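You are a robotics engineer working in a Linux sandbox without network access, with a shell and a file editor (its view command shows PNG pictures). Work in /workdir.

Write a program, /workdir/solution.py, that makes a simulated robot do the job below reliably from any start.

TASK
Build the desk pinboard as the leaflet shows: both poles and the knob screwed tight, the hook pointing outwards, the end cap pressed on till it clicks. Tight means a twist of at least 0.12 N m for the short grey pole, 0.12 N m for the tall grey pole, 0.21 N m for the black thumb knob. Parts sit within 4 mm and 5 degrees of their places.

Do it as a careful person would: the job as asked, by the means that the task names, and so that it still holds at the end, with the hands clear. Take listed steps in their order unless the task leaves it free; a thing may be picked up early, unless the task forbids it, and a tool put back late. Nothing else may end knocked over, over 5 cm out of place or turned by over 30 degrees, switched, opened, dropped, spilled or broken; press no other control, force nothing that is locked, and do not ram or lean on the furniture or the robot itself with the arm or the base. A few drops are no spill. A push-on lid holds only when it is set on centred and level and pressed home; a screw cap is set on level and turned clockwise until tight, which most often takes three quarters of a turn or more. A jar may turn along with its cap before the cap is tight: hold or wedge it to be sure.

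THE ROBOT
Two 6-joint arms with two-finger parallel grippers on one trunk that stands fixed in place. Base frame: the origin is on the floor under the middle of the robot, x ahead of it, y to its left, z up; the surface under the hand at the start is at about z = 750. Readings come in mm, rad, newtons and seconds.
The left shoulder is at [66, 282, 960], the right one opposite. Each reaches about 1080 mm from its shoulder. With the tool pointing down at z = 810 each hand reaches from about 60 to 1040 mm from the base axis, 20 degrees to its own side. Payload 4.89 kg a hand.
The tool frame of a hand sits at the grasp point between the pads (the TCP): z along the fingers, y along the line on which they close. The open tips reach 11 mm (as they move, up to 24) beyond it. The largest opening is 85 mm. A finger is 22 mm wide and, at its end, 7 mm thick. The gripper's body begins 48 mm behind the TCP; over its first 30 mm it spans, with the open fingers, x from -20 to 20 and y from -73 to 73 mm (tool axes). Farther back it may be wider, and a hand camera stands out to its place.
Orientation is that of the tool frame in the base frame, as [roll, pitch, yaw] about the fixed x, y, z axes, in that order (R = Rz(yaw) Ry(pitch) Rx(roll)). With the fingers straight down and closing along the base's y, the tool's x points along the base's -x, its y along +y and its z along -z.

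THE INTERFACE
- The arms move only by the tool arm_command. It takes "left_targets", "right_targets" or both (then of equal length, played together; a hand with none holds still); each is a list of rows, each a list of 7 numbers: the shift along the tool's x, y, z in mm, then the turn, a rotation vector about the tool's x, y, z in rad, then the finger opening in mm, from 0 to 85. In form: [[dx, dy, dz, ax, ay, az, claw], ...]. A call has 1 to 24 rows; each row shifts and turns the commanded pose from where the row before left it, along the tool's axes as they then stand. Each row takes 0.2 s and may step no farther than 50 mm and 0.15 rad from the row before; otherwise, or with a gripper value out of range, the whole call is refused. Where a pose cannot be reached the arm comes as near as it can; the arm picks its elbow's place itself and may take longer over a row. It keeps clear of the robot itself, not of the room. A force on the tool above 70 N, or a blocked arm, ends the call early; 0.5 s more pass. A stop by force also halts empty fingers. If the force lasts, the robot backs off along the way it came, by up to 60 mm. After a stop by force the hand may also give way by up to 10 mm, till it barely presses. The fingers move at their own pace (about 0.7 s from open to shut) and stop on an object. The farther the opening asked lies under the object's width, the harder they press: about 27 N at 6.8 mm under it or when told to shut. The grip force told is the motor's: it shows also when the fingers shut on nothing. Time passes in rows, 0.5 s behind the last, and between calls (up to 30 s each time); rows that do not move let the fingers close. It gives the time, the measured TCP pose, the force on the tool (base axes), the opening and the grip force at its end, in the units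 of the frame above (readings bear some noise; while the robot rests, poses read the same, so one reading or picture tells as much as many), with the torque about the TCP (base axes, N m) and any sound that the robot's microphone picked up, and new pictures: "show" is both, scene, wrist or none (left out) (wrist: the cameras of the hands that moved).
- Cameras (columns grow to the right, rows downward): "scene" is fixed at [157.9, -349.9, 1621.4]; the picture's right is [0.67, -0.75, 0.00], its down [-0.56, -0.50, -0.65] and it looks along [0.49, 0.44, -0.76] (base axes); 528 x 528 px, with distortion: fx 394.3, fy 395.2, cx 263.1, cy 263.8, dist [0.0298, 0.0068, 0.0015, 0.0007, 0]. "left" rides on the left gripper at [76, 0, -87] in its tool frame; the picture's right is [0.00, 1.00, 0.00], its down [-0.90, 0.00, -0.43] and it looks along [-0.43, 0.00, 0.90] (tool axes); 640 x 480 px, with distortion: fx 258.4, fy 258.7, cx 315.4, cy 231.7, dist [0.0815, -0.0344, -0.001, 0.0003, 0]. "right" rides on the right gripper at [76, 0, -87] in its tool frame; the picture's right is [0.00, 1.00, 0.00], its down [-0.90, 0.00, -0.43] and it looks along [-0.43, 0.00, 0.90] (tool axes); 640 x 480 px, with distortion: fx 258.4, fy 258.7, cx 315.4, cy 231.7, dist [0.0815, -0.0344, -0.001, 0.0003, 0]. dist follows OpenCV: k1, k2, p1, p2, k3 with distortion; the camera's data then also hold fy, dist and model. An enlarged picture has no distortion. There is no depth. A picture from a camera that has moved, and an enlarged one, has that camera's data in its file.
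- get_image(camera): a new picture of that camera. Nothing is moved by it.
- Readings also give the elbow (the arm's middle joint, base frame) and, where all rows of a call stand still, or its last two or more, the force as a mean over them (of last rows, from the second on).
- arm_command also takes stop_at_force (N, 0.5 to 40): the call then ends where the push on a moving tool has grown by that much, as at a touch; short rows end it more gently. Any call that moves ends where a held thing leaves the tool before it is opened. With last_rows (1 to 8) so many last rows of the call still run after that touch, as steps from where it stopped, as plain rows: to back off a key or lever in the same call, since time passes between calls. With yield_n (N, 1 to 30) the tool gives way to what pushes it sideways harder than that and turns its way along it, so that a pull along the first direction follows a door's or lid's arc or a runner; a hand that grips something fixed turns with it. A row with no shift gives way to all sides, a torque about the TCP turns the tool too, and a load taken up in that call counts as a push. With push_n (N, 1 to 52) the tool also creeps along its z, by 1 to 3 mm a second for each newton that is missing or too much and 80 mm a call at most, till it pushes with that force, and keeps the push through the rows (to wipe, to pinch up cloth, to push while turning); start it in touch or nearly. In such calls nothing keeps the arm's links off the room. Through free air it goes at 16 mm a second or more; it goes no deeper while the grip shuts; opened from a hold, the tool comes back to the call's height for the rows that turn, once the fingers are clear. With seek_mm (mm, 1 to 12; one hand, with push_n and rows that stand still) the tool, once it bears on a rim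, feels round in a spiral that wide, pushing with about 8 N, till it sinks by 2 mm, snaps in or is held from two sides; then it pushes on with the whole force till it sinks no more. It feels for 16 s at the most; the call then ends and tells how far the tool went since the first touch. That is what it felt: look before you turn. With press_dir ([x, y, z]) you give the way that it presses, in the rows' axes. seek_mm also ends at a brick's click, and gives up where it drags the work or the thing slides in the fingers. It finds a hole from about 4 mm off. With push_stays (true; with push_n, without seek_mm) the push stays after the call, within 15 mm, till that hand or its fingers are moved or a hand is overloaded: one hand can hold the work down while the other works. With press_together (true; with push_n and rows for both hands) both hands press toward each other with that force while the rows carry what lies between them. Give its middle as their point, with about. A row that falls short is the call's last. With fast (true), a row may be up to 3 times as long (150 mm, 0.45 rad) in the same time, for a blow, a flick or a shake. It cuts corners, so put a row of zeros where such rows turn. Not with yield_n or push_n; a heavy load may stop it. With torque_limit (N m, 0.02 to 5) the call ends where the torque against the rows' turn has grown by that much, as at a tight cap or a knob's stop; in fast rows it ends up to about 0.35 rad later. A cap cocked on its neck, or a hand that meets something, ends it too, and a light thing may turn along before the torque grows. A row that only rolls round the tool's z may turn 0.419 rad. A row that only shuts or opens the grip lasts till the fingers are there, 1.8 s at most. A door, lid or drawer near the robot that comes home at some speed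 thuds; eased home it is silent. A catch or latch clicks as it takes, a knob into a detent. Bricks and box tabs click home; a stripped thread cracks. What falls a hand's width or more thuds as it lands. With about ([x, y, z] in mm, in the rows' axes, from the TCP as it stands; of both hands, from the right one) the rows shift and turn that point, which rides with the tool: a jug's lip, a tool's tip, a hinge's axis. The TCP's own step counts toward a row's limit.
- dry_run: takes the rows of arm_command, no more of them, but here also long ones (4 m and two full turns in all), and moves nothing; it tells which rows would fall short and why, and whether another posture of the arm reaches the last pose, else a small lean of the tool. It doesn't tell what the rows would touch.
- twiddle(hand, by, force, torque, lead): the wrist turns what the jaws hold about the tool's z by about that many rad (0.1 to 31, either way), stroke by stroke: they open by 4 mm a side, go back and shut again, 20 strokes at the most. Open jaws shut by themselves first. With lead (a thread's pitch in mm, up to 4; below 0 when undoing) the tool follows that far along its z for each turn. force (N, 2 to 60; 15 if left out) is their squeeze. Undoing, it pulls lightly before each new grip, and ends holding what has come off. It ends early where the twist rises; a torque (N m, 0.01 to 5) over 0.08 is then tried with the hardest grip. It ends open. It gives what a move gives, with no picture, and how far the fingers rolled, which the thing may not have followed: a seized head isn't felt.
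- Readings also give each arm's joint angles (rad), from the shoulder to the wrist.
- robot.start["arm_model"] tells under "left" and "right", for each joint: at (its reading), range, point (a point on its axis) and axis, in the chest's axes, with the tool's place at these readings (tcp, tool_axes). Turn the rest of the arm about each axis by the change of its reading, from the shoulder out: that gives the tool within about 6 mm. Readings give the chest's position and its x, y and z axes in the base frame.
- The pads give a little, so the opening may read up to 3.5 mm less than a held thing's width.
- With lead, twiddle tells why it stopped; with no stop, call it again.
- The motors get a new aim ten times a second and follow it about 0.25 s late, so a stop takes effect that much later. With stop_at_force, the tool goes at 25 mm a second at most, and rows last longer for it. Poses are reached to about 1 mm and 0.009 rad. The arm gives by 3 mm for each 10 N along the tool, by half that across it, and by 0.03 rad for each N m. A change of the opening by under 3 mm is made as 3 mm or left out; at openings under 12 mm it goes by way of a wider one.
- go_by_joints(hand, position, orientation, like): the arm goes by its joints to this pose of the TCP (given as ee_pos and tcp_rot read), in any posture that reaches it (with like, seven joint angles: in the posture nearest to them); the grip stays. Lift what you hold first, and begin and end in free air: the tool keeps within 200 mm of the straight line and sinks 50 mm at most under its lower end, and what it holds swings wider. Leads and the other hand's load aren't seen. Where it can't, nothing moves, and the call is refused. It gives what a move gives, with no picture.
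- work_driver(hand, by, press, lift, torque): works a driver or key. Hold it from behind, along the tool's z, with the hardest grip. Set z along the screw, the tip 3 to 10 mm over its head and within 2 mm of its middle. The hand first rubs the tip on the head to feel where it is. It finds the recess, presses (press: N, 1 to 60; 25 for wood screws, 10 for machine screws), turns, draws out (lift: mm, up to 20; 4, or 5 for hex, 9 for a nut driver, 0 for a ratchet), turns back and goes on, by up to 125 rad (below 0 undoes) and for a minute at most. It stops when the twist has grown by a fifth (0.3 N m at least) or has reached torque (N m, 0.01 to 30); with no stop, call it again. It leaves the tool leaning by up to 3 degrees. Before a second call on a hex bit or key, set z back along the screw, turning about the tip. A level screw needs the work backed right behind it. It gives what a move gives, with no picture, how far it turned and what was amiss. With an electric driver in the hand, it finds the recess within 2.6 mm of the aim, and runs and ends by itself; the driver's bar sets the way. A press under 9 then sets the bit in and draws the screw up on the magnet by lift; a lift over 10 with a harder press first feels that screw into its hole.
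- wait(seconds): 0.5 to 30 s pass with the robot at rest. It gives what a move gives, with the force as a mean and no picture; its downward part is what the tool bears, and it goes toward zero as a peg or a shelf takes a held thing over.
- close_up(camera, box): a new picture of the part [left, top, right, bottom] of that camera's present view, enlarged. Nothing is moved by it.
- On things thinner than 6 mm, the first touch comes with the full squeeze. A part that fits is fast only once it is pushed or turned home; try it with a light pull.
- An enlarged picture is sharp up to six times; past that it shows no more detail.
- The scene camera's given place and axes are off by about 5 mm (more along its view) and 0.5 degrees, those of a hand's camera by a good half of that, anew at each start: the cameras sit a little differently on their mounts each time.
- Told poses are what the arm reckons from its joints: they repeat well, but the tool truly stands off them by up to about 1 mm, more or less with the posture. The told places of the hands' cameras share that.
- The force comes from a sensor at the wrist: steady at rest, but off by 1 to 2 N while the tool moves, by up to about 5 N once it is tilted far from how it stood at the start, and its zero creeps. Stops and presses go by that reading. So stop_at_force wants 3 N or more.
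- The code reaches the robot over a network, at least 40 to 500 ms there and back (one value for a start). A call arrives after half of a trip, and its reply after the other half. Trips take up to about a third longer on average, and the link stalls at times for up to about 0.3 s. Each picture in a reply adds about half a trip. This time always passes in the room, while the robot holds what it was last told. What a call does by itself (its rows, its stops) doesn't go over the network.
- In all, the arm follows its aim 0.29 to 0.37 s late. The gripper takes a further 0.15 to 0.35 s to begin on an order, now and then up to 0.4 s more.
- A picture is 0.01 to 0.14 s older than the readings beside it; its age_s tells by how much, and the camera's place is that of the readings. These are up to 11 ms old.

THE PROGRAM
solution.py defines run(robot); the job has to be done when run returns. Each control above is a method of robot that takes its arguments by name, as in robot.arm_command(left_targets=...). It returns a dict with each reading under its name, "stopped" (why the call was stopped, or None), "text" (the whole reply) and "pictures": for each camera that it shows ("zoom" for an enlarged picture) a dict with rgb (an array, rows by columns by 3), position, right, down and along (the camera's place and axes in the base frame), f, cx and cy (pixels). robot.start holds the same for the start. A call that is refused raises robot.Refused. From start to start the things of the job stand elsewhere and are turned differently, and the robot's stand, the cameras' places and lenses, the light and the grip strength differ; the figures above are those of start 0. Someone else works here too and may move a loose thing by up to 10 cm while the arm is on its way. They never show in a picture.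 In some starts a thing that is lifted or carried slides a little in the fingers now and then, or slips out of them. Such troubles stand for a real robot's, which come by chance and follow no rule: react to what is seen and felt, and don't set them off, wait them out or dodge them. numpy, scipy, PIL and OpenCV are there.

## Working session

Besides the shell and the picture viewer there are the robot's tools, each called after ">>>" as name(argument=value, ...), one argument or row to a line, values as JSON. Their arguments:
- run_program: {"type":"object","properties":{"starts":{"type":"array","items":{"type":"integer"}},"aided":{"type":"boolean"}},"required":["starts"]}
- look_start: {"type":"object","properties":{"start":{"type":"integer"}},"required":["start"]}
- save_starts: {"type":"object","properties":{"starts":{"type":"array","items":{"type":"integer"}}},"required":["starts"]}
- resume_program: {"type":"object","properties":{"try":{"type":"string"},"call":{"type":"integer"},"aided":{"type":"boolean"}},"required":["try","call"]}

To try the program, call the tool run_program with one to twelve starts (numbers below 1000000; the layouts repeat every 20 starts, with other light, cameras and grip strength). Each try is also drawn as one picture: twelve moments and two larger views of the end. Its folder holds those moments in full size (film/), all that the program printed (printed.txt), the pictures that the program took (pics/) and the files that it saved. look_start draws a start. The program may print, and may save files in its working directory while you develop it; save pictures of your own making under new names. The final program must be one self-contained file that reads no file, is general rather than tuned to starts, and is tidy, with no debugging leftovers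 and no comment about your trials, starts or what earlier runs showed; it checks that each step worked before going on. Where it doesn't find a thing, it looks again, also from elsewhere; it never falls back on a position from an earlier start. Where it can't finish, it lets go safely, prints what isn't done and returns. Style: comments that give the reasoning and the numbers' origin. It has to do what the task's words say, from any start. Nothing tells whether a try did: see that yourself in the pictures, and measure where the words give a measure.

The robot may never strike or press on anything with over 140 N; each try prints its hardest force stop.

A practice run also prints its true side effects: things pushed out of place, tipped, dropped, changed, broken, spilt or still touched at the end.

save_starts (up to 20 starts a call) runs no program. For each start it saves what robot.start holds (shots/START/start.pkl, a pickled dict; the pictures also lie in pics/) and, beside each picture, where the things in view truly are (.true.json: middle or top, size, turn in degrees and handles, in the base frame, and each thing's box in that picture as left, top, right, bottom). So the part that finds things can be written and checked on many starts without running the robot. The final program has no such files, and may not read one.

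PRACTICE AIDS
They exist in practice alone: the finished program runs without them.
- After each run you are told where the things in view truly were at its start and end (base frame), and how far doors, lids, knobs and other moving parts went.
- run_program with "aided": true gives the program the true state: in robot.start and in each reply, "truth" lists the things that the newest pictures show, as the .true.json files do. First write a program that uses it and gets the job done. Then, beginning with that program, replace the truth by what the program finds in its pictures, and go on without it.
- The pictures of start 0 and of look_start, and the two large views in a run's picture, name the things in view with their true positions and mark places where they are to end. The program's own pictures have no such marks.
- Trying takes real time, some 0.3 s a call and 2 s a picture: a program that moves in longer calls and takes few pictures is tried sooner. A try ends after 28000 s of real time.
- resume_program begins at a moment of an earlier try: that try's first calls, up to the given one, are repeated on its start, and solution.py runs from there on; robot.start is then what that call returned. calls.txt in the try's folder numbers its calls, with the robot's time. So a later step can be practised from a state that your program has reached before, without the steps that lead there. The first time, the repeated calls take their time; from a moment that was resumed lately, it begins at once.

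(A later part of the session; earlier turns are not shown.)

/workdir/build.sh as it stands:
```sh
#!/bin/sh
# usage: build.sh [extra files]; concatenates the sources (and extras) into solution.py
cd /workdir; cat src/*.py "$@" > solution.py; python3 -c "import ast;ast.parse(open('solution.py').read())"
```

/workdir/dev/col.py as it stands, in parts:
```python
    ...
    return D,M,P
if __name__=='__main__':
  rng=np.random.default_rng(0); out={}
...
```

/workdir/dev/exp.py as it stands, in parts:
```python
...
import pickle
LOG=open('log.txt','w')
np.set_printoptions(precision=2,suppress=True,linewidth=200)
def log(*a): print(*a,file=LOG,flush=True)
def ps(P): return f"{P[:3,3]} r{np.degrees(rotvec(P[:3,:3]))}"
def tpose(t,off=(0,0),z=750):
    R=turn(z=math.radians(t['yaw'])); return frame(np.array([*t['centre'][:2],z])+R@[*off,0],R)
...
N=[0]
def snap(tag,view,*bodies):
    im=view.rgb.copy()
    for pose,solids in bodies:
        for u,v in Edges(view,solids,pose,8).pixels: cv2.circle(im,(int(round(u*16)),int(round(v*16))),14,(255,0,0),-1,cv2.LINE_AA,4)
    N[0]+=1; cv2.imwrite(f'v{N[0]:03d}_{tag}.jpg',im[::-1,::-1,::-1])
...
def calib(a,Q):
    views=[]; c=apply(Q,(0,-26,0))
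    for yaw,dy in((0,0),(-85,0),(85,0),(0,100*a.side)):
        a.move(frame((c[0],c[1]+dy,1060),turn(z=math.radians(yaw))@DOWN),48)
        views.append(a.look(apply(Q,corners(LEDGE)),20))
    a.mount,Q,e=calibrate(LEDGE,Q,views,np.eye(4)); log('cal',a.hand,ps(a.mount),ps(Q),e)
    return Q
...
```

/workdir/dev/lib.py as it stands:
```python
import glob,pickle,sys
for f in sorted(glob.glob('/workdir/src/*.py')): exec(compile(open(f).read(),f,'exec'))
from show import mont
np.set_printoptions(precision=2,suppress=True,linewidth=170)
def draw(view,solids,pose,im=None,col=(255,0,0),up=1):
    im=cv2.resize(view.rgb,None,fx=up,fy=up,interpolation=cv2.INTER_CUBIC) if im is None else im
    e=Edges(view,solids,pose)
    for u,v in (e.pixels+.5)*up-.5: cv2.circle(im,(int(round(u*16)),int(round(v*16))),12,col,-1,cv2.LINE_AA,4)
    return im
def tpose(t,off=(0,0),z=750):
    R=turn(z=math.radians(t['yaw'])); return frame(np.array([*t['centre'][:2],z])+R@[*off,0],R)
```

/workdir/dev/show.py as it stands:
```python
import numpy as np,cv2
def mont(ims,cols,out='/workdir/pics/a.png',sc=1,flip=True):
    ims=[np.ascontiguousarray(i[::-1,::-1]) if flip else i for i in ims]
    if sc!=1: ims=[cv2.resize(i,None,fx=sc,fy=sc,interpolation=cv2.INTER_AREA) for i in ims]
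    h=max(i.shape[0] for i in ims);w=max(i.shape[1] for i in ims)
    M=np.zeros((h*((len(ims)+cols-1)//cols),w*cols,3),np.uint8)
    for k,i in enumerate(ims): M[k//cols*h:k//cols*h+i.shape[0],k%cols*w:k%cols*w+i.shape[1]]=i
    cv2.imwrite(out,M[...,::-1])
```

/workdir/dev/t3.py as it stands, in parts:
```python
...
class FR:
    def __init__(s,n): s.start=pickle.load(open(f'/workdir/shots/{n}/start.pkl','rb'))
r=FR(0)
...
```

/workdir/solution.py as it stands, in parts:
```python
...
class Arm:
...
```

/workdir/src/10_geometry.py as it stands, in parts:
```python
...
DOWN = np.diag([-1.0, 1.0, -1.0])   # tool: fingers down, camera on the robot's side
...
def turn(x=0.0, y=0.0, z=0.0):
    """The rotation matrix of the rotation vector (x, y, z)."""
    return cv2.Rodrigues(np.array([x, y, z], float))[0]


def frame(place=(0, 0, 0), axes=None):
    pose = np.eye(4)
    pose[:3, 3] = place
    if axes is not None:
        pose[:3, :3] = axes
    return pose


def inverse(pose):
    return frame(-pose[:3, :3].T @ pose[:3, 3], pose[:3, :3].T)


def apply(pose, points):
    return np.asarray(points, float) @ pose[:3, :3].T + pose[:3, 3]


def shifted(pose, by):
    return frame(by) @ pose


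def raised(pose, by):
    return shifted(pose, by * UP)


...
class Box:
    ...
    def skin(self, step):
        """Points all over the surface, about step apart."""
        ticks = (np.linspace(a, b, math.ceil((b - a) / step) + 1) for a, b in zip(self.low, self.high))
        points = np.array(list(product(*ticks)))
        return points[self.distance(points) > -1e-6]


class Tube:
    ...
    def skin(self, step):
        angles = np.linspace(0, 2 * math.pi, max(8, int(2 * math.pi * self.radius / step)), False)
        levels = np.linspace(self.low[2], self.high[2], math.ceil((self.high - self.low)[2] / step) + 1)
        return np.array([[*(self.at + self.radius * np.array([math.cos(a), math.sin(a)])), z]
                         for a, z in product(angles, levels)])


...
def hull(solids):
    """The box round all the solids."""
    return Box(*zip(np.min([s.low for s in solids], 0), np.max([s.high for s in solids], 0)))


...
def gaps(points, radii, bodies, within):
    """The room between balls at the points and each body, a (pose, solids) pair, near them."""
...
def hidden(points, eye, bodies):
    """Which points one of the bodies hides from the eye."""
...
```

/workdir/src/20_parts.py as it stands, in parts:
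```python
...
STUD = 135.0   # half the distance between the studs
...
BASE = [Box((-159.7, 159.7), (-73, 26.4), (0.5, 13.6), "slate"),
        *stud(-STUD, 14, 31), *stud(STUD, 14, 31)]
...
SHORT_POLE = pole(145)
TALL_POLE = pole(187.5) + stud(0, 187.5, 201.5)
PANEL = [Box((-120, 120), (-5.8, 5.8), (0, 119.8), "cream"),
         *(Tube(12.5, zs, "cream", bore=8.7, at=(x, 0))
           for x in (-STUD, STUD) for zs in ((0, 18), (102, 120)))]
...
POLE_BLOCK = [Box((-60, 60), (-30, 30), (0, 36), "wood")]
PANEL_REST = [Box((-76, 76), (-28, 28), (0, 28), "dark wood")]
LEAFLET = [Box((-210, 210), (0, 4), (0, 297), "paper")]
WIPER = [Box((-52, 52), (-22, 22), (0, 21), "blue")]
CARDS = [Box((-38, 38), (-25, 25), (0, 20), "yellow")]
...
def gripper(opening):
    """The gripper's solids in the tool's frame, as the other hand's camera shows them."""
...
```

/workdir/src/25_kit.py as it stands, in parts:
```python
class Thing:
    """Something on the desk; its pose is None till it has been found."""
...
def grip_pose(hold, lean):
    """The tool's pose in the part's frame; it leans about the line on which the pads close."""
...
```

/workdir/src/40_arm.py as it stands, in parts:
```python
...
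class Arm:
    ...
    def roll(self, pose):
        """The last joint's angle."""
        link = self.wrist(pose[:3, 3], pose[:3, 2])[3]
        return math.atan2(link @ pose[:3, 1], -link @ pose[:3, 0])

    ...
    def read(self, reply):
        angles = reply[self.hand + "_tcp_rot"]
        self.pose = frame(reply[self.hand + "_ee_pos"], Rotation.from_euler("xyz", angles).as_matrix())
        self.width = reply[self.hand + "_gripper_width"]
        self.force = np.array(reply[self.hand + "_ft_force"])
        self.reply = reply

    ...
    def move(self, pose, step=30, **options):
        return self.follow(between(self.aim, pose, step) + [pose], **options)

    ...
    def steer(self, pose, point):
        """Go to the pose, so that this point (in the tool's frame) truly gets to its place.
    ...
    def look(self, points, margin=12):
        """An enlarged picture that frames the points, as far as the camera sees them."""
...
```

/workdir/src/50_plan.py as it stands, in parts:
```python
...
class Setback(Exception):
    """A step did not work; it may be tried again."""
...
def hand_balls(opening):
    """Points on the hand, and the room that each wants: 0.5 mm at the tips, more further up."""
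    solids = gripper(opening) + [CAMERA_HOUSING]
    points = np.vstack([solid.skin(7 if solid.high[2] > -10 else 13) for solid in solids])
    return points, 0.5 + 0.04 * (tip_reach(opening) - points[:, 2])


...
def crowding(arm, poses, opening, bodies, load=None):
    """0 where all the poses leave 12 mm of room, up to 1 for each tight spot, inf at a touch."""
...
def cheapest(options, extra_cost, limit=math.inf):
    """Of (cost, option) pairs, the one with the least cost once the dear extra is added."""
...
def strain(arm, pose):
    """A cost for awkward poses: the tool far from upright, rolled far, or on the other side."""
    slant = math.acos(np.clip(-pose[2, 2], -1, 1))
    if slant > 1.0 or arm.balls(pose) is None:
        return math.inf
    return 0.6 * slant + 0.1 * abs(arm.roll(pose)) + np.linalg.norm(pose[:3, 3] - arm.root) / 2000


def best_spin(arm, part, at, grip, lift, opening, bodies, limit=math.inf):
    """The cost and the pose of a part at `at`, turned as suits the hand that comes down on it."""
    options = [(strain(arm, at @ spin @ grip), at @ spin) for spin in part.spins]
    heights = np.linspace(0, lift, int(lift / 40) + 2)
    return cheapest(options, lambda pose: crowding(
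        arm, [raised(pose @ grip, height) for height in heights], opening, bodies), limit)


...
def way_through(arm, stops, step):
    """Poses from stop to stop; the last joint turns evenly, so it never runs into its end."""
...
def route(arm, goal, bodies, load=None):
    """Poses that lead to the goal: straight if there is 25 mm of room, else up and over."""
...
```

```bash
cd /workdir && cat > src/60_job.py <<'EOF'

# ======================================================================================
# The job
# ======================================================================================

HOVER = 55.0   # lifts a pole out of its block, and brings the finger tips over any part
LEANS = np.radians([0, 10, -10, 20, -20, 30, -30, 40, -40, 50, -50])


class Job:
    def __init__(self, robot):
        self.robot = robot
        self.arms = [Arm(robot, "left"), Arm(robot, "right")]
        self.base, self.parts = Thing("base", BASE), kit()
        self.others, self.walls = [], []
        self.built = []   # the parts that are on the pinboard

    # ---- the room as an arm has to mind it ----

    def bodies(self, *without):
        held = [arm.part for arm in self.arms]
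        return [thing.body for thing in [self.base] + self.parts + self.others
                if thing.pose is not None and thing not in without and thing not in held]

    def obstacles(self, arm, *without):
        other = self.arms[arm is self.arms[0]]
        return self.bodies(*without) + self.walls + [(self.home(other), [Tube(100, (-320, 25))])]

    def home(self, arm):
        """Where an arm waits: high, short of the desk, and with its wrist short of a side wall."""
        return frame((390, 380 * arm.side, 1200), DOWN)

    def load(self, arm):
        return None if arm.part is None else apply(arm.in_hand, skin(arm.part.solids, 12))

    def travel(self, arm, goal, opening=None):
        for other in self.arms:
            if other is not arm and np.abs(other.aim - self.home(other)).max() > 5:
                self.go(other, self.home(other))
        if opening is not None and opening < arm.opening:
            arm.grip(opening)
        self.go(arm, goal)
        if opening is not None and opening > arm.opening:
            arm.grip(opening)

    def go(self, arm, goal):
        stops = route(arm, goal, self.obstacles(arm), self.load(arm))
        stopped = arm.follow(way_through(arm, stops, 25 if arm.part else 40) + [goal])
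        if stopped:
            raise Setback(f"the {arm.hand} arm stopped on its way: {stopped}")

    # ---- looking ----

    def view(self, arm, points, thing):
        view = arm.look(points)
        view.screens += self.bodies(thing)
        if arm.part not in (None, thing):
            view.screens.append((arm.pose @ arm.in_hand, arm.part.solids))
        return view

    def measure(self, arm, thing, guess, spread, about=None):
        view = self.view(arm, apply(guess, thing.hull.skin(40)), thing)
        return fit(thing.solids, guess, [view], spread, about)

    def measure_loose(self, arm, part):
        """Look whether a loose part is still where it was, and exactly where."""
        lean = 0.03 if part.solids in (SHORT_POLE, TALL_POLE, PANEL) else 0
        found = self.measure(arm, part, part.pose, (6, 6, 1, lean, lean, 0 if part.round else 0.04))
        if found.support < 0.55:
            return False
        part.pose = found.pose
        return True

    def measure_held(self, arm):
        """Look how the part sits in the fingers now; the pads leave it free only in their plane."""
        part = arm.part
        if arm.width < 5:
            raise Setback(f"the {part.name} has slipped out of the fingers")
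        spin = 0 if part.round else 0.05
        found = self.measure(arm, part, arm.pose @ arm.in_hand, (5, 1, 5, 0.015, 0.05, spin), arm.pose)
        if found.support < 0.5:
            raise Setback(f"the {part.name} is not seen in the fingers")
        arm.in_hand = inverse(arm.pose) @ found.pose

    def measure_board(self, arm, near):
        """Look where the base and its poles are, most closely round the point `near`."""
        solids = BASE + [Tube(s.radius, (s.low[2] + 18, s.high[2] + 18), at=part.place[:2, 3])
                         for part in self.built if part.solids in (SHORT_POLE, TALL_POLE)
                         for s in part.solids]
        poles = [part for part in self.built if part.solids in (SHORT_POLE, TALL_POLE)]
        views = []
        for points in (apply(self.base.pose, self.base.hull.skin(40)), near + Box(*[(-30, 30)] * 3).skin(60)):
            view = arm.look(points)
            view.screens += self.bodies(self.base, *poles)
            if arm.part:
                view.screens.append((arm.pose @ arm.in_hand, arm.part.solids))
            views.append(view)
        found = fit(solids, self.base.pose, views, (3, 3, 0.7, 0, 0, 0.012))
        if found.support < 0.5:
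            return False
        self.move_board(found.pose)
        return True

    def move_board(self, pose):
        change = pose @ inverse(self.base.pose)
        for thing in [self.base] + self.built:
            thing.pose = change @ thing.pose

    def vantage(self, arm, poses, points):
        """Of these poses, the free one from which the camera sees most of the points."""
        def blind(pose):
            eye = pose @ arm.camera
            screens = self.bodies() + [(pose, gripper(arm.width))]
            if arm.part:
                screens.append((pose @ arm.in_hand, arm.part.solids))
            local = apply(inverse(eye), points)
            outside = (np.abs(local[:, :2]) > local[:, 2:] * [1.1, 0.8]).any(1)
            return (outside | hidden(points, eye[:3, 3], screens)).mean()

        options = [(strain(arm, pose) + 0.03 * rank + 2 * blind(pose), pose) for rank, pose in enumerate(poses)]
        _, pose = cheapest(options, lambda pose: crowding(
            arm, [pose], arm.opening, self.obstacles(arm), self.load(arm)))
        if pose is None:
            raise Setback("there is no room to look")
        return pose

    # ---- taking a part ----

    def goal(self, part):
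        return self.base.pose @ part.place

    def choose(self, part):
        """The arm, the hold, the grip and the part's turn that suit both ends of its way."""
        chosen = {}

        def cost(option):
            arm, hold, lean = option
            grip, bodies = grip_pose(hold, lean), self.obstacles(arm, part)
            if gaps(apply(grip, hand_balls(hold.width + 4)[0]), np.zeros(1142), [], 1).min() < 0:
                return math.inf
            take, start = best_spin(arm, part, part.pose, grip, HOVER, wide(hold), bodies)
            if start is None:
                return math.inf
            put, _ = best_spin(arm, part, self.goal(part), grip, part.entry + 15, hold.width + 12, bodies)
            chosen[option] = arm, hold, grip, start
            return take + put

        options = [(abs(lean) * (3 if part.twist else 1), (arm, hold, lean))
                   for arm, hold, lean in product(self.arms, part.holds, LEANS)]
        _, option = cheapest(options, cost)
        if option is None:
            raise Setback(f"no grip on the {part.name} is in reach and clear of the room")
        return chosen[option]

    def take(self, part):
        for _ in range(4):
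            arm, hold, grip, part.pose = self.choose(part)
            planned = part.pose
            self.travel(arm, raised(planned @ grip, HOVER), wide(hold))
            if not self.measure_loose(arm, part):
                self.search(part)
            elif np.linalg.norm((part.pose - planned)[:3, 3]) < 6:
                break
        else:
            raise Setback(f"the {part.name} does not stay where it was seen")
        arm.steer(raised(part.pose @ grip, HOVER - 10), np.zeros(3))
        if arm.move(raised(arm.aim, 10 - HOVER), 5, stop_at_force=6):
            arm.move(raised(arm.aim, HOVER))
            raise Setback(f"the fingers met something on their way to the {part.name}")
        arm.grip(0)
        if abs(arm.width - hold.width) > 4:
            arm.grip(wide(hold))
            arm.move(raised(arm.aim, HOVER))
            raise Setback(f"the fingers did not close on the {part.name}")
        # Closing has drawn the part to the middle between the pads.
        arm.part, arm.in_hand = part, inverse(arm.pose) @ part.pose
        arm.in_hand[1, 3] = inverse(grip)[1, 3]
        arm.move(raised(arm.aim, HOVER), 12)
        self.measure_held(arm)
        return arm

    # ---- putting it on ----

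    def put_on(self, arm):
        part = arm.part
        grip = inverse(arm.in_hand)
        _, goal = best_spin(arm, part, self.goal(part), grip, part.entry + 15, arm.width + 12,
                            self.obstacles(arm))
        if goal is None:
            raise Setback(f"the {part.name} cannot be brought to its place as it is held")
        spin = inverse(self.goal(part)) @ goal
        over = raised(goal @ grip, part.entry + 20)
        asides = [shifted(over, self.base.pose[:3, :3] @ by) for by in
                  ((0, 0, 0), (0, -80, 20), (0, 80, 20), (80, 0, 20), (-80, 0, 20))]
        guides = apply(self.base.pose, self.guides(part))
        self.travel(arm, self.vantage(arm, asides, guides))
        if not self.measure_board(arm, guides[0]):
            raise Setback("the base is not where it was")
        goal = self.goal(part) @ spin
        self.travel(arm, raised(goal @ grip, part.entry + 10))
        self.measure_held(arm)
        arm.steer(raised(goal, part.entry + 4) @ inverse(arm.in_hand), arm.in_hand[:3, 3])
        self.lower(arm, goal)
        return goal

    def guides(self, part):
        """Points just over the ends of the studs or poles that the part goes over."""
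        x, y, z = part.place[:3, 3] + [0, 0, part.entry + 1]
        places = [(STUD, 0, z), (-STUD, 0, z)] if x == 0 else [(x, y, z)]
        return np.vstack([np.add(places, by) for by in ((0, 0, 0), (5, 5, 0), (-5, 5, 0), (0, -7, 0))])

    def lower(self, arm, goal):
        part = arm.part
        for _ in range(4):
            left = (arm.pose @ arm.in_hand - goal)[2, 3]
            arm.move(raised(arm.aim, -left - 2), 2.5, stop_at_force=6)
            left = (arm.pose @ arm.in_hand - goal)[2, 3]
            if left < (part.entry - 4 if part.twist or part.name == "end cap" else 2):
                return
        raise Setback(f"the {part.name} does not go down to its place")

    def let_go(self, arm):
        part = arm.part
        part.pose = arm.pose @ arm.in_hand
        arm.part = None
        self.built.append(part)
        arm.grip(arm.width + 12)

    def screw(self, arm, part):
        for _ in range(6):
            arm.read(self.robot.twiddle(hand=arm.hand, by=31, force=15, torque=1.6 * part.twist, lead=1))
            arm.aim, arm.opening = arm.pose, arm.width
            if arm.reply["stopped"]:
                break

    def press(self, arm, part):
        top = apply(self.goal(part), (0, 0, 20))
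        arm.move(raised(arm.aim, 35))
        arm.grip(0)
        arm.steer(frame(top + [0, 0, 24 + 12], arm.aim[:3, :3]), np.array([0, 0, 24.0]))
        arm.move(raised(arm.aim, -14), 2, stop_at_force=5)
        for push in (20, 35, 50):
            arm.follow([arm.aim] * 10, push_n=push)

    def fit_on(self, part):
        arm = self.take(part)
        goal = self.put_on(arm)
        self.let_go(arm) if not part.twist else None
        if part.twist:
            part.pose, arm.part = arm.pose @ arm.in_hand, None
            self.built.append(part)
            if arm.pose[2, 2] > -0.995:
                arm.grip(arm.width + 14)
                arm.move(raised(arm.aim, 45))
                grip = grip_pose(part.holds[0], 0)
                _, (arm, at) = cheapest([(0, (a, None)) for a in self.arms][:0] + [
                    (c, (a, p)) for a in self.arms for c, p in
                    [best_spin(a, part, raised(goal, 3), grip, 50, 36, self.obstacles(a, part))]], lambda o: 0)
                self.travel(arm, raised(at @ grip, 50), 40)
                found = self.measure(arm, part, at, (3, 3, 3, 0.04, 0.04, 0))
                self.measure_board(arm, apply(at, (0, 0, 10)))
                at = frame(self.goal(part)[:3, 3] + [0, 0, 3], at[:3, :3])
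                arm.steer(raised(at @ grip, 45), np.zeros(3))
                arm.move(raised(arm.aim, -45), 5, stop_at_force=6)
            self.screw(arm, part)
            arm.grip(arm.width + 6)
        if part.name == "end cap":
            self.press(arm, part)
        arm.move(raised(arm.aim, HOVER))
        arm.grip(max(arm.opening, 50))
        found = self.measure(arm, part, goal, (2, 2, 5, 0.01, 0.01, 0 if part.round else 0.05))
        part.pose = found.pose if part.solids not in (SHORT_POLE, TALL_POLE) else goal


def wide(hold):
    """The opening with which the fingers come down round a part."""
    return min(hold.width + 22, 85)
EOF
cat > dev/trace.py <<'EOF'

# ---- dev tracing
import time,traceback
_follow=Arm.follow
def follow(self,poses,**o):
    r=_follow(self,poses,**o)
    if r or o or (self.part and self.width<5): st(self,f'{self.hand} n{len(poses)} {o}')
    return r
Arm.follow=follow
_grip=Arm.grip
def grip_(self,w):
    _grip(self,w)
    if w==0: st(self,'shut')
Arm.grip=grip_
def st(a,tag):
    r=a.reply; extra=[l[:110] for l in r['text'].split('\n') if not l.startswith(('left_','right_','chest','t:','left j','right j','stopped in row'))]
    rel=''
    if a.part and JOB: rel='rel '+ps(inverse(JOB[0].goal(a.part))@a.pose@a.in_hand)
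    log(f"    [{tag}] t{r['t']:.0f} p{a.pose[:3,3]} F{a.force} T{np.array(r[a.hand+'_ft_torque'])} w{a.width} {rel} {'STOP '+r['stopped'][:75] if r['stopped'] else ''} {extra or ''}")
JOB=[]
_fit=fit
TAG=['']
def fit(solids,guess,views,spread,about=None,search=True):
    f=_fit(solids,guess,views,spread,about,search)
    who=sys._getframe(1).f_code.co_name; who2=sys._getframe(2).f_code.co_name
    if who!='calibrate':
        tag=TAG[0].replace(' ','')+'_'+(who2 if who=='measure' else who).replace('measure_','')
        d=inverse(about if about is not None else frame(guess[:3,3])); 
        log(f'  fit v{N[0]+1} {tag} {ps(f.pose)} sup {f.support:.2f} n{f.count} shift',ps(d@f.pose@inverse(guess)@inverse(d)))
        for v in views: snap(tag,v,(f.pose,solids))
    return f
import sys
def wrapm(name):
    f=getattr(Job,name)
    def g(self,*a,**k):
        t=time.process_time(); r=f(self,*a,**k); dt=time.process_time()-t
        if name=='choose': log(f'  choose {a[0].name}: {r[0].hand} {r[1]} lean {math.degrees(math.acos(min(1,-r[2][2,2]))):.0f} roll {r[0].roll(r[3]@r[2]):.2f} ({dt:.1f}s)')
        if name=='screw': st(a[0],'screwed')
        if name=='go' and dt>2: log(f'  go took {dt:.1f}')
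        return r
    setattr(Job,name,g)
for n in('choose','screw','go'): wrapm(n)
EOF
cat > dev/aid.py <<'EOF'

NAMES={'ledge':('pen ledge',(0,26),750),'short pole':('short grey pole',(0,0),756),'tall pole':('tall grey pole',(0,0),756),'panel':('pink felt panel',(0,0),756),
'spacer':('purple spacer',(0,0),750),'hook':('headset hook',(23.3,0),750),'end cap':('cream end cap',(0,0),750),'shelf':('small maple shelf',(0,0),750),'knob':('black thumb knob',(0,0),750),'cup':('teal pen cup',(0,0),750)}
def room_from_truth(job,T):
    job.base.pose=tpose(T['pinboard base'],(0,23.3))
    for p in job.parts:
        n,o,z=NAMES[p.name]; p.pose=tpose(T[n],o,z)
    def other(S,P):
        t=Thing('o',S); t.pose=P; job.others.append(t)
    other(POLE_BLOCK,tpose(T['pole block'])); other(PANEL_REST,tpose(T['pink felt panel']))
    w=T['board wiper']['centre'] if 'board wiper' in T else [610,-485]
    other(WIPER,frame((w[0],w[1],750))); other(CARDS,frame((w[0]+140,w[1],750)))
    if 'pinboard leaflet' in T: other(LEAFLET,tpose(T['pinboard leaflet'],(0,-66))@frame(axes=turn(x=-.24)))
    other(LEAFLET,frame((w[0]+235,w[1]-195,750),turn(z=-math.pi/2)@turn(x=-.24)))
    job.walls=[(np.eye(4),[Box((0,2000),(-2000,2000),(600,750))]),(np.eye(4),[Box((0,2000),(w[1]+1078,2000),(0,2500))]),(np.eye(4),[Box((w[0]+410,2000),(-2000,2000),(0,2500))])]
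def search(self,part):
    log('SEARCH',part.name)
    r=self.robot.get_image(camera='scene'); T={t['name']:t for t in r['truth']}
    for h in('left','right'): T.update({t['name']:t for t in self.robot.get_image(camera=h)['truth']})
    n,o,z=NAMES[part.name]; log('  truth',T.get(n))
    if n in T: part.pose=tpose(T[n],o,z)
    if 'pole' in n and 'pole block' in T: self.others[0].pose=tpose(T['pole block'])
    if 'panel' in n: self.others[1].pose=tpose(T[n])
Job.search=search
def run(robot):
    job=Job(robot); JOB.append(job)
    T={t['name']:t for t in robot.start['truth']}
    for a in job.arms:
        a.move(frame((620,250*a.side,1200),DOWN),48); T.update({t['name']:t for t in robot.get_image(camera=a.hand)['truth']}); a.move(job.home(a),48)
    room_from_truth(job,T)
    for a in job.arms:
        job.parts[0].pose=calib(a,job.parts[0].pose); a.move(job.home(a),48)
    for part in job.parts:
        TAG[0]=part.name; log('=====',part.name)
        for k in range(2):
          try: job.fit_on(part); break
          except Setback as e:
            log('SETBACK',e); print('SETBACK',e)
            job.search(part) if all(a.part is None or a.width<5 for a in job.arms) else None
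            for a in job.arms:
                if a.part: snap('setback',a.look(apply(a.pose,Box(*[(-200,200)]*3).skin(200)))); return
EOF
sed -i 's/            if gaps(apply(grip, hand_balls(hold.width + 4)\[0\]), np.zeros(1142), \[\], 1).min() < 0:/            points = apply(grip, hand_balls(round(hold.width) + 4)[0])\n            if min(solid.distance(points).min() for solid in part.solids) < 0.5:/' src/60_job.py
cat > dev/t4.py <<'EOF'
from lib import *
import time,json,glob
exec(open('exp.py').read().replace("open('log.txt','w')","sys.stdout")); exec(open('aid.py').read())
class FR:
    def __init__(s,n): s.start=pickle.load(open(f'/workdir/shots/{n}/start.pkl','rb'))
def truth(n):
    T={}
    for f in glob.glob(f'/workdir/shots/{n}/**/*.true.json',recursive=True):
        d=json.load(open(f)); d=d if isinstance(d,list) else d.get('things',d)
        T.update({t['name']:t for t in d})
    return T
if __name__=='__main__':
  for n in map(int,sys.argv[1:]):
    job=Job(FR(n)); room_from_truth(job,truth(n)); out=[]
    t=time.time()
    for part in job.parts:
        try:
            arm,hold,grip,start=job.choose(part)
            c1,_=best_spin(arm,part,part.pose,grip,HOVER,wide(hold),job.obstacles(arm,part))
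            c2,g=best_spin(arm,part,job.goal(part),grip,part.entry+15,hold.width+12,job.obstacles(arm,part))
            out.append(f"{part.name[:5]} {arm.hand[0]}{part.holds.index(hold)} {math.degrees(math.acos(min(1,-grip[2,2]))):.0f}° {c1:.1f}/{c2:.1f}")
        except Setback as e: out.append(part.name+' FAIL')
        part.pose=job.goal(part); job.built.append(part)
    print(n,' | '.join(out),f'{time.time()-t:.0f}s')
EOF
cd dev && python3 t4.py $(seq 0 19)
```

```text
0 ledge l0 0° 0.4/0.6 | short r0 0° 0.4/0.4 | tall  r0 0° 0.3/0.4 | panel l0 0° 0.5/0.5 | space r0 0° 0.3/0.6 | hook l7 0° 0.7/0.9 | end c r0 0° 0.7/0.7 | shelf l0 0° 0.3/0.4 | knob r0 0° 0.5/0.5 | cup l0 30° 0.7/0.7 11s
1 ledge l0 0° 0.4/0.5 | short l0 0° 0.4/0.3 | tall  r0 0° 0.3/0.3 | panel l0 0° 0.4/0.4 | spacer FAIL | hook l0 10° 0.9/0.7 | end c l0 0° 0.8/0.6 | shelf l0 10° 0.3/0.4 | knob r0 0° 0.5/0.5 | cup l0 10° 0.5/0.4 9s
2 ledge l0 0° 0.4/0.5 | short r0 0° 0.3/0.4 | tall  r0 0° 0.2/0.3 | panel l0 0° 0.5/0.4 | space r0 10° 0.5/0.6 | hook l6 0° 0.6/0.5 | end c l0 0° 0.9/0.6 | shelf l0 0° 0.2/0.4 | knob r0 0° 0.5/0.4 | cup l0 20° 0.6/0.5 10s
3 ledge l0 0° 0.4/0.6 | short r0 0° 0.4/0.4 | tall  r0 0° 0.3/0.4 | panel l0 0° 0.5/0.5 | space r0 0° 0.3/0.6 | hook l2 20° 1.0/0.7 | end c r0 0° 0.6/0.8 | shelf l0 10° 0.4/0.6 | knob r0 0° 0.6/0.5 | cup l0 10° 0.5/0.5 10s
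4 ledge l0 0° 0.5/0.6 | short l0 10° 0.6/0.5 | tall  r0 0° 0.4/0.4 | panel l0 0° 0.6/0.5 | space r0 0° 0.4/0.7 | hook l6 10° 0.8/0.7 | end c l0 0° 0.8/0.7 | shelf l0 0° 0.3/0.4 | knob r0 0° 0.6/0.5 | cup l0 10° 0.5/0.5 10s
5 ledge l0 0° 0.4/0.6 | short r0 0° 0.4/0.5 | tall  r0 0° 0.3/0.4 | panel l0 0° 0.5/0.5 | space r0 0° 0.4/0.6 | hook l6 0° 0.6/0.6 | end c r0 0° 0.6/0.8 | shelf l0 0° 0.3/0.4 | knob r0 0° 0.5/0.5 | cup l0 30° 0.6/0.6 11s
6 ledge l1 0° 0.5/0.7 | short r0 10° 0.6/0.6 | tall  r0 0° 0.4/0.4 | panel l0 0° 0.6/0.5 | spacer FAIL | hook l4 0° 0.7/0.7 | end c l0 0° 0.9/0.7 | shelf l0 10° 0.5/0.5 | knob r0 0° 0.6/0.5 | cup l0 10° 0.4/0.5 9s
7 ledge l0 0° 0.5/0.6 | short l0 0° 0.5/0.4 | tall  r0 0° 0.3/0.4 | panel l0 0° 0.6/0.5 | space r0 0° 0.3/0.7 | hook l2 20° 1.2/0.8 | end c l0 0° 1.0/0.7 | shelf l0 10° 0.4/0.5 | knob r0 0° 0.5/0.5 | cup l0 30° 0.7/0.7 9s
8 ledge l1 0° 0.5/0.6 | short r0 0° 0.3/0.4 | tall  r0 0° 0.3/0.4 | panel l0 0° 0.5/0.6 | space r0 0° 0.3/0.7 | hook l6 0° 0.5/0.9 | end c r0 0° 0.7/0.7 | shelf l0 0° 0.3/0.3 | knob r0 0° 0.5/0.5 | cup l0 20° 0.7/1.3 11s
9 ledge l0 0° 0.4/0.6 | short r0 0° 0.4/0.4 | tall  r0 0° 0.3/0.4 | panel l0 0° 0.5/0.5 | space r0 0° 0.4/0.6 | hook l6 0° 0.6/0.6 | end c r0 0° 0.6/0.8 | shelf l0 0° 0.3/0.4 | knob r0 0° 0.5/0.5 | cup l0 20° 0.8/0.6 11s
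10 ledge l1 0° 0.5/0.6 | short r0 0° 0.4/0.3 | tall  r0 0° 0.3/0.4 | panel l0 0° 0.5/0.6 | space r0 0° 0.3/0.7 | hook l6 0° 0.6/0.9 | end c r0 0° 0.7/0.7 | shelf l0 0° 0.3/0.3 | knob r0 0° 0.7/0.5 | cup l0 30° 0.7/1.6 10s
11 ledge l0 0° 0.4/0.7 | short r0 0° 0.4/0.3 | tall  r0 0° 0.3/0.4 | panel l0 0° 0.4/0.6 | space r0 0° 0.2/0.7 | hook l7 0° 0.7/0.7 | end c r0 0° 0.6/0.7 | shelf l0 0° 0.3/0.4 | knob r0 0° 0.5/0.5 | cup l0 20° 1.7/0.7 11s
12 ledge r1 0° 0.5/0.6 | short r0 10° 0.5/0.6 | tall  r0 0° 0.3/0.4 | panel l0 0° 0.5/0.5 | spacer FAIL | hook l6 0° 0.9/0.6 | end c l0 0° 0.8/0.7 | shelf l0 0° 0.3/0.4 | knob r0 0° 0.5/0.5 | cup l0 10° 0.5/0.5 9s
13 ledge l0 0° 0.5/0.6 | short l0 0° 0.4/0.4 | tall  r0 0° 0.3/0.4 | panel l0 0° 0.5/0.5 | space r0 0° 0.3/0.7 | hook l6 30° 1.3/0.9 | end c r0 10° 0.8/0.8 | shelf l0 0° 0.3/0.4 | knob r0 20° 0.9/0.7 | cup l0 10° 0.6/0.5 9s
14 ledge r1 0° 0.4/0.6 | short r0 0° 0.4/0.4 | tall  r0 0° 0.3/0.3 | panel l0 0° 0.5/0.5 | space r0 0° 0.2/0.6 | hook l6 0° 0.8/0.6 | end c r0 0° 0.7/0.8 | shelf l0 0° 0.3/0.4 | knob r0 0° 0.5/0.5 | cup l0 20° 0.5/0.6 8s
15 ledge l0 0° 0.5/0.6 | short l0 0° 0.5/0.4 | tall  r0 0° 0.4/0.4 | panel l0 0° 0.5/0.5 | space r0 0° 0.3/0.7 | hook l3 0° 0.7/0.7 | end c l0 10° 0.9/0.7 | shelf l0 0° 0.3/0.4 | knob r0 0° 0.5/0.5 | cup l0 10° 0.5/0.5 9s
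16 ledge l0 0° 0.5/0.6 | short l0 0° 0.5/0.4 | tall  r0 0° 0.4/0.4 | panel l0 0° 0.6/0.5 | space r0 0° 0.3/0.7 | hook l6 30° 1.1/0.9 | end c l0 20° 1.1/0.8 | shelf l0 0° 0.3/0.4 | knob r0 0° 0.7/0.5 | cup l0 30° 0.8/0.7 8s
17 ledge l0 0° 0.5/0.6 | short r0 0° 0.4/0.4 | tall  r0 0° 0.3/0.4 | panel l0 0° 0.5/0.5 | space r0 0° 0.3/0.6 | hook l6 10° 0.9/0.6 | end c r0 0° 0.7/0.8 | shelf l0 0° 0.3/0.4 | knob r0 0° 0.5/0.5 | cup l0 10° 0.4/0.5 10s
18 ledge l0 0° 0.5/0.6 | short l0 20° 0.7/0.6 | tall  r0 0° 0.4/0.4 | panel l0 0° 0.5/0.5 | space r0 0° 0.4/0.7 | hook l6 0° 0.6/0.6 | end c l0 0° 0.8/0.7 | shelf l0 0° 0.3/0.4 | knob r0 0° 0.5/0.5 | cup l0 20° 0.7/0.6 10s
19 ledge l0 0° 0.4/0.5 | short l0 0° 0.4/0.3 | tall  r0 0° 0.3/0.4 | panel l0 0° 0.5/0.4 | spacer FAIL | hook l6 0° 0.9/0.5 | end c l0 0° 0.7/0.6 | shelf l0 0° 0.2/0.4 | knob r0 0° 0.5/0.5 | cup l0 10° 0.5/0.4 9s
```

```bash
cd /workdir && ./build.sh dev/exp.py dev/trace.py dev/aid.py
```

```text
(no output)
```

>>> run_program(
  starts=[9,13,8],
  aided=true,
)

```text
start 9: the program ran to its end; ended at 293 s after 94 calls; force stops 0; side effects: pb tall is still touched; picture: runs/010_start9/film.png
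truly, at the start (base frame, mm): pinboard base middle [659.0, 45.0, 765.0], turned -89.0 degrees; pen ledge middle [517.0, 31.0, 760.0], turned -90.0 degrees; pink felt panel middle [817.0, 330.0, 816.0], turned -99.0 degrees; headset hook middle [713.0, 322.0, 761.0], turned -106.0 degrees; purple spacer middle [688.0, -183.0, 772.0], turned 112.0 degrees; small maple shelf middle [556.0, 386.0, 761.0], turned 83.0 degrees; teal pen cup middle [628.0, 499.0, 781.0], turned 46.0 degrees; short grey pole middle [701.0, -290.0, 828.0], turned -93.0 degrees; tall grey pole middle [698.0, -354.0, 857.0], turned -93.0 degrees; cream end cap middle [488.0, -193.0, 760.0], turned 104.0 degrees; black thumb knob middle [501.0, -397.0, 760.0], turned 160.0 degrees; pole block middle [700.0, -322.0, 768.0], turned -93.0 degrees; yellow card pack middle [700.0, -485.0, 760.0], turned -6.0 degrees; pinboard leaflet middle [843.0, -152.0, 895.0], turned -91.0 degrees; board wiper middle [560.0, -485.0, 760.0], turned 4.0 degrees; panel rest middle [817.0, 330.0, 764.0], turned -99.0 degrees
truly, at the end (base frame, mm): pinboard base middle [659.0, 45.0, 765.0], turned -89.0 degrees; pen ledge middle [656.0, 44.0, 774.0], turned -88.0 degrees; pink felt panel middle [817.0, 330.0, 816.0], turned -99.0 degrees; headset hook middle [713.0, 322.0, 761.0], turned -106.0 degrees; purple spacer middle [688.0, -183.0, 772.0], turned 112.0 degrees; small maple shelf middle [556.0, 386.0, 761.0], turned 83.0 degrees; teal pen cup middle [628.0, 499.0, 781.0], turned 46.0 degrees; short grey pole middle [678.0, 180.0, 840.0], turned -103.0 degrees; tall grey pole middle [686.0, -91.0, 882.0], turned -73.0 degrees; cream end cap middle [488.0, -193.0, 760.0], turned 104.0 degrees; black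 thumb knob middle [501.0, -397.0, 760.0], turned 160.0 degrees; pinboard leaflet middle [843.0, -152.0, 895.0], turned -91.0 degrees; pole block middle [700.0, -322.0, 768.0], turned -93.0 degrees; yellow card pack middle [700.0, -485.0, 760.0], turned -6.0 degrees
truly, parts that move: brown kit box lid flap turns from 90 (shut) to 0 (open) degrees: 0 at the start, 0 to 0 on the way, 0 at the end
SETBACK the tall pole does not go down to its place

start 13: the program ran to its end; ended at 76 s after 48 calls; force stops 0; side effects: pb tray is still touched; picture: runs/010_start13/film.png
truly, at the start (base frame, mm): pinboard base middle [699.0, 68.0, 765.0], turned -89.0 degrees; pen ledge middle [576.0, 46.0, 760.0], turned -89.0 degrees; pink felt panel middle [860.0, 411.0, 816.0], turned -94.0 degrees; headset hook middle [723.0, 588.0, 761.0], turned -176.0 degrees; purple spacer middle [666.0, -357.0, 772.0], turned -180.0 degrees; small maple shelf middle [698.0, 368.0, 761.0], turned 77.0 degrees; teal pen cup middle [783.0, 503.0, 781.0], turned -134.0 degrees; short grey pole middle [618.0, -188.0, 828.0], turned -61.0 degrees; tall grey pole middle [649.0, -244.0, 857.0], turned -61.0 degrees; cream end cap middle [591.0, -333.0, 760.0], turned 90.0 degrees; black thumb knob middle [764.0, -156.0, 760.0], turned 0.0 degrees; pole block middle [633.0, -216.0, 768.0], turned -61.0 degrees; board wiper middle [610.0, -435.0, 760.0], turned 4.0 degrees; yellow card pack middle [750.0, -435.0, 760.0], turned -6.0 degrees; pinboard leaflet middle [887.0, 34.0, 895.0], turned -88.0 degrees
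truly, at the end (base frame, mm): pinboard base middle [699.0, 68.0, 765.0], turned -89.0 degrees; pen ledge middle [696.0, 65.0, 791.0], turned -89.0 degrees; pink felt panel middle [860.0, 411.0, 816.0], turned -94.0 degrees; headset hook middle [723.0, 588.0, 761.0], turned -176.0 degrees; purple spacer middle [666.0, -357.0, 772.0], turned -180.0 degrees; small maple shelf middle [698.0, 368.0, 761.0], turned 77.0 degrees; teal pen cup middle [783.0, 503.0, 781.0], turned -134.0 degrees; short grey pole middle [618.0, -188.0, 828.0], turned -61.0 degrees; tall grey pole middle [649.0, -244.0, 857.0], turned -61.0 degrees; cream end cap middle [591.0, -333.0, 760.0], turned 90.0 degrees; black thumb knob middle [764.0, -156.0, 760.0], turned 0.0 degrees; pinboard leaflet middle [887.0, 34.0, 895.0], turned -88.0 degrees; pole block middle [633.0, -216.0, 768.0], turned -61.0 degrees; panel rest middle [860.0, 411.0, 764.0], turned -94.0 degrees
SETBACK the ledge does not go down to its place

start 8: the program ran to its end; ended at 247 s after 87 calls; force stops 0; side effects: none; picture: runs/010_start8/film.png
truly, at the start (base frame, mm): pinboard base middle [645.0, 57.0, 765.0], turned 102.0 degrees; pen ledge middle [482.0, 99.0, 760.0], turned -88.0 degrees; pink felt panel middle [707.0, 412.0, 816.0], turned -80.0 degrees; headset hook middle [499.0, 496.0, 761.0], turned -21.0 degrees; purple spacer middle [480.0, -167.0, 772.0], turned 9.0 degrees; small maple shelf middle [513.0, 389.0, 761.0], turned 92.0 degrees; teal pen cup middle [588.0, 563.0, 781.0], turned 67.0 degrees; short grey pole middle [550.0, -203.0, 828.0], turned -90.0 degrees; tall grey pole middle [550.0, -267.0, 857.0], turned -90.0 degrees; cream end cap middle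 [490.0, -105.0, 760.0], turned 178.0 degrees; black thumb knob middle [596.0, -345.0, 760.0], turned 98.0 degrees; pole block middle [550.0, -235.0, 768.0], turned -90.0 degrees; panel rest middle [707.0, 412.0, 764.0], turned -80.0 degrees; pinboard leaflet middle [809.0, -10.0, 895.0], turned -90.0 degrees; board wiper middle [510.0, -435.0, 760.0], turned 4.0 degrees
truly, at the end (base frame, mm): pinboard base middle [645.0, 56.0, 765.0], turned 102.0 degrees; pen ledge middle [647.0, 57.0, 774.0], turned 102.0 degrees; pink felt panel middle [707.0, 412.0, 816.0], turned -80.0 degrees; headset hook middle [499.0, 496.0, 761.0], turned -21.0 degrees; purple spacer middle [480.0, -167.0, 772.0], turned 9.0 degrees; small maple shelf middle [513.0, 389.0, 761.0], turned 92.0 degrees; teal pen cup middle [588.0, 563.0, 781.0], turned 67.0 degrees; short grey pole middle [651.0, -80.0, 840.0], turned -124.0 degrees; tall grey pole middle [549.0, 241.0, 758.0], turned -14.0 degrees; cream end cap middle [490.0, -105.0, 760.0], turned 178.0 degrees; black thumb knob middle [596.0, -345.0, 760.0], turned 98.0 degrees; pinboard leaflet middle [809.0, -10.0, 895.0], turned -90.0 degrees; panel rest middle [707.0, 412.0, 764.0], turned -80.0 degrees
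truly, parts that move: brown kit box lid flap turns from 90 (shut) to 0 (open) degrees: 0 at the start, 0 to 0 on the way, 0 at the end
SETBACK the right arm stopped on its way: stopped in row 20 (right hand): the held thing left the tool; the commanded pose is now the measured one
```

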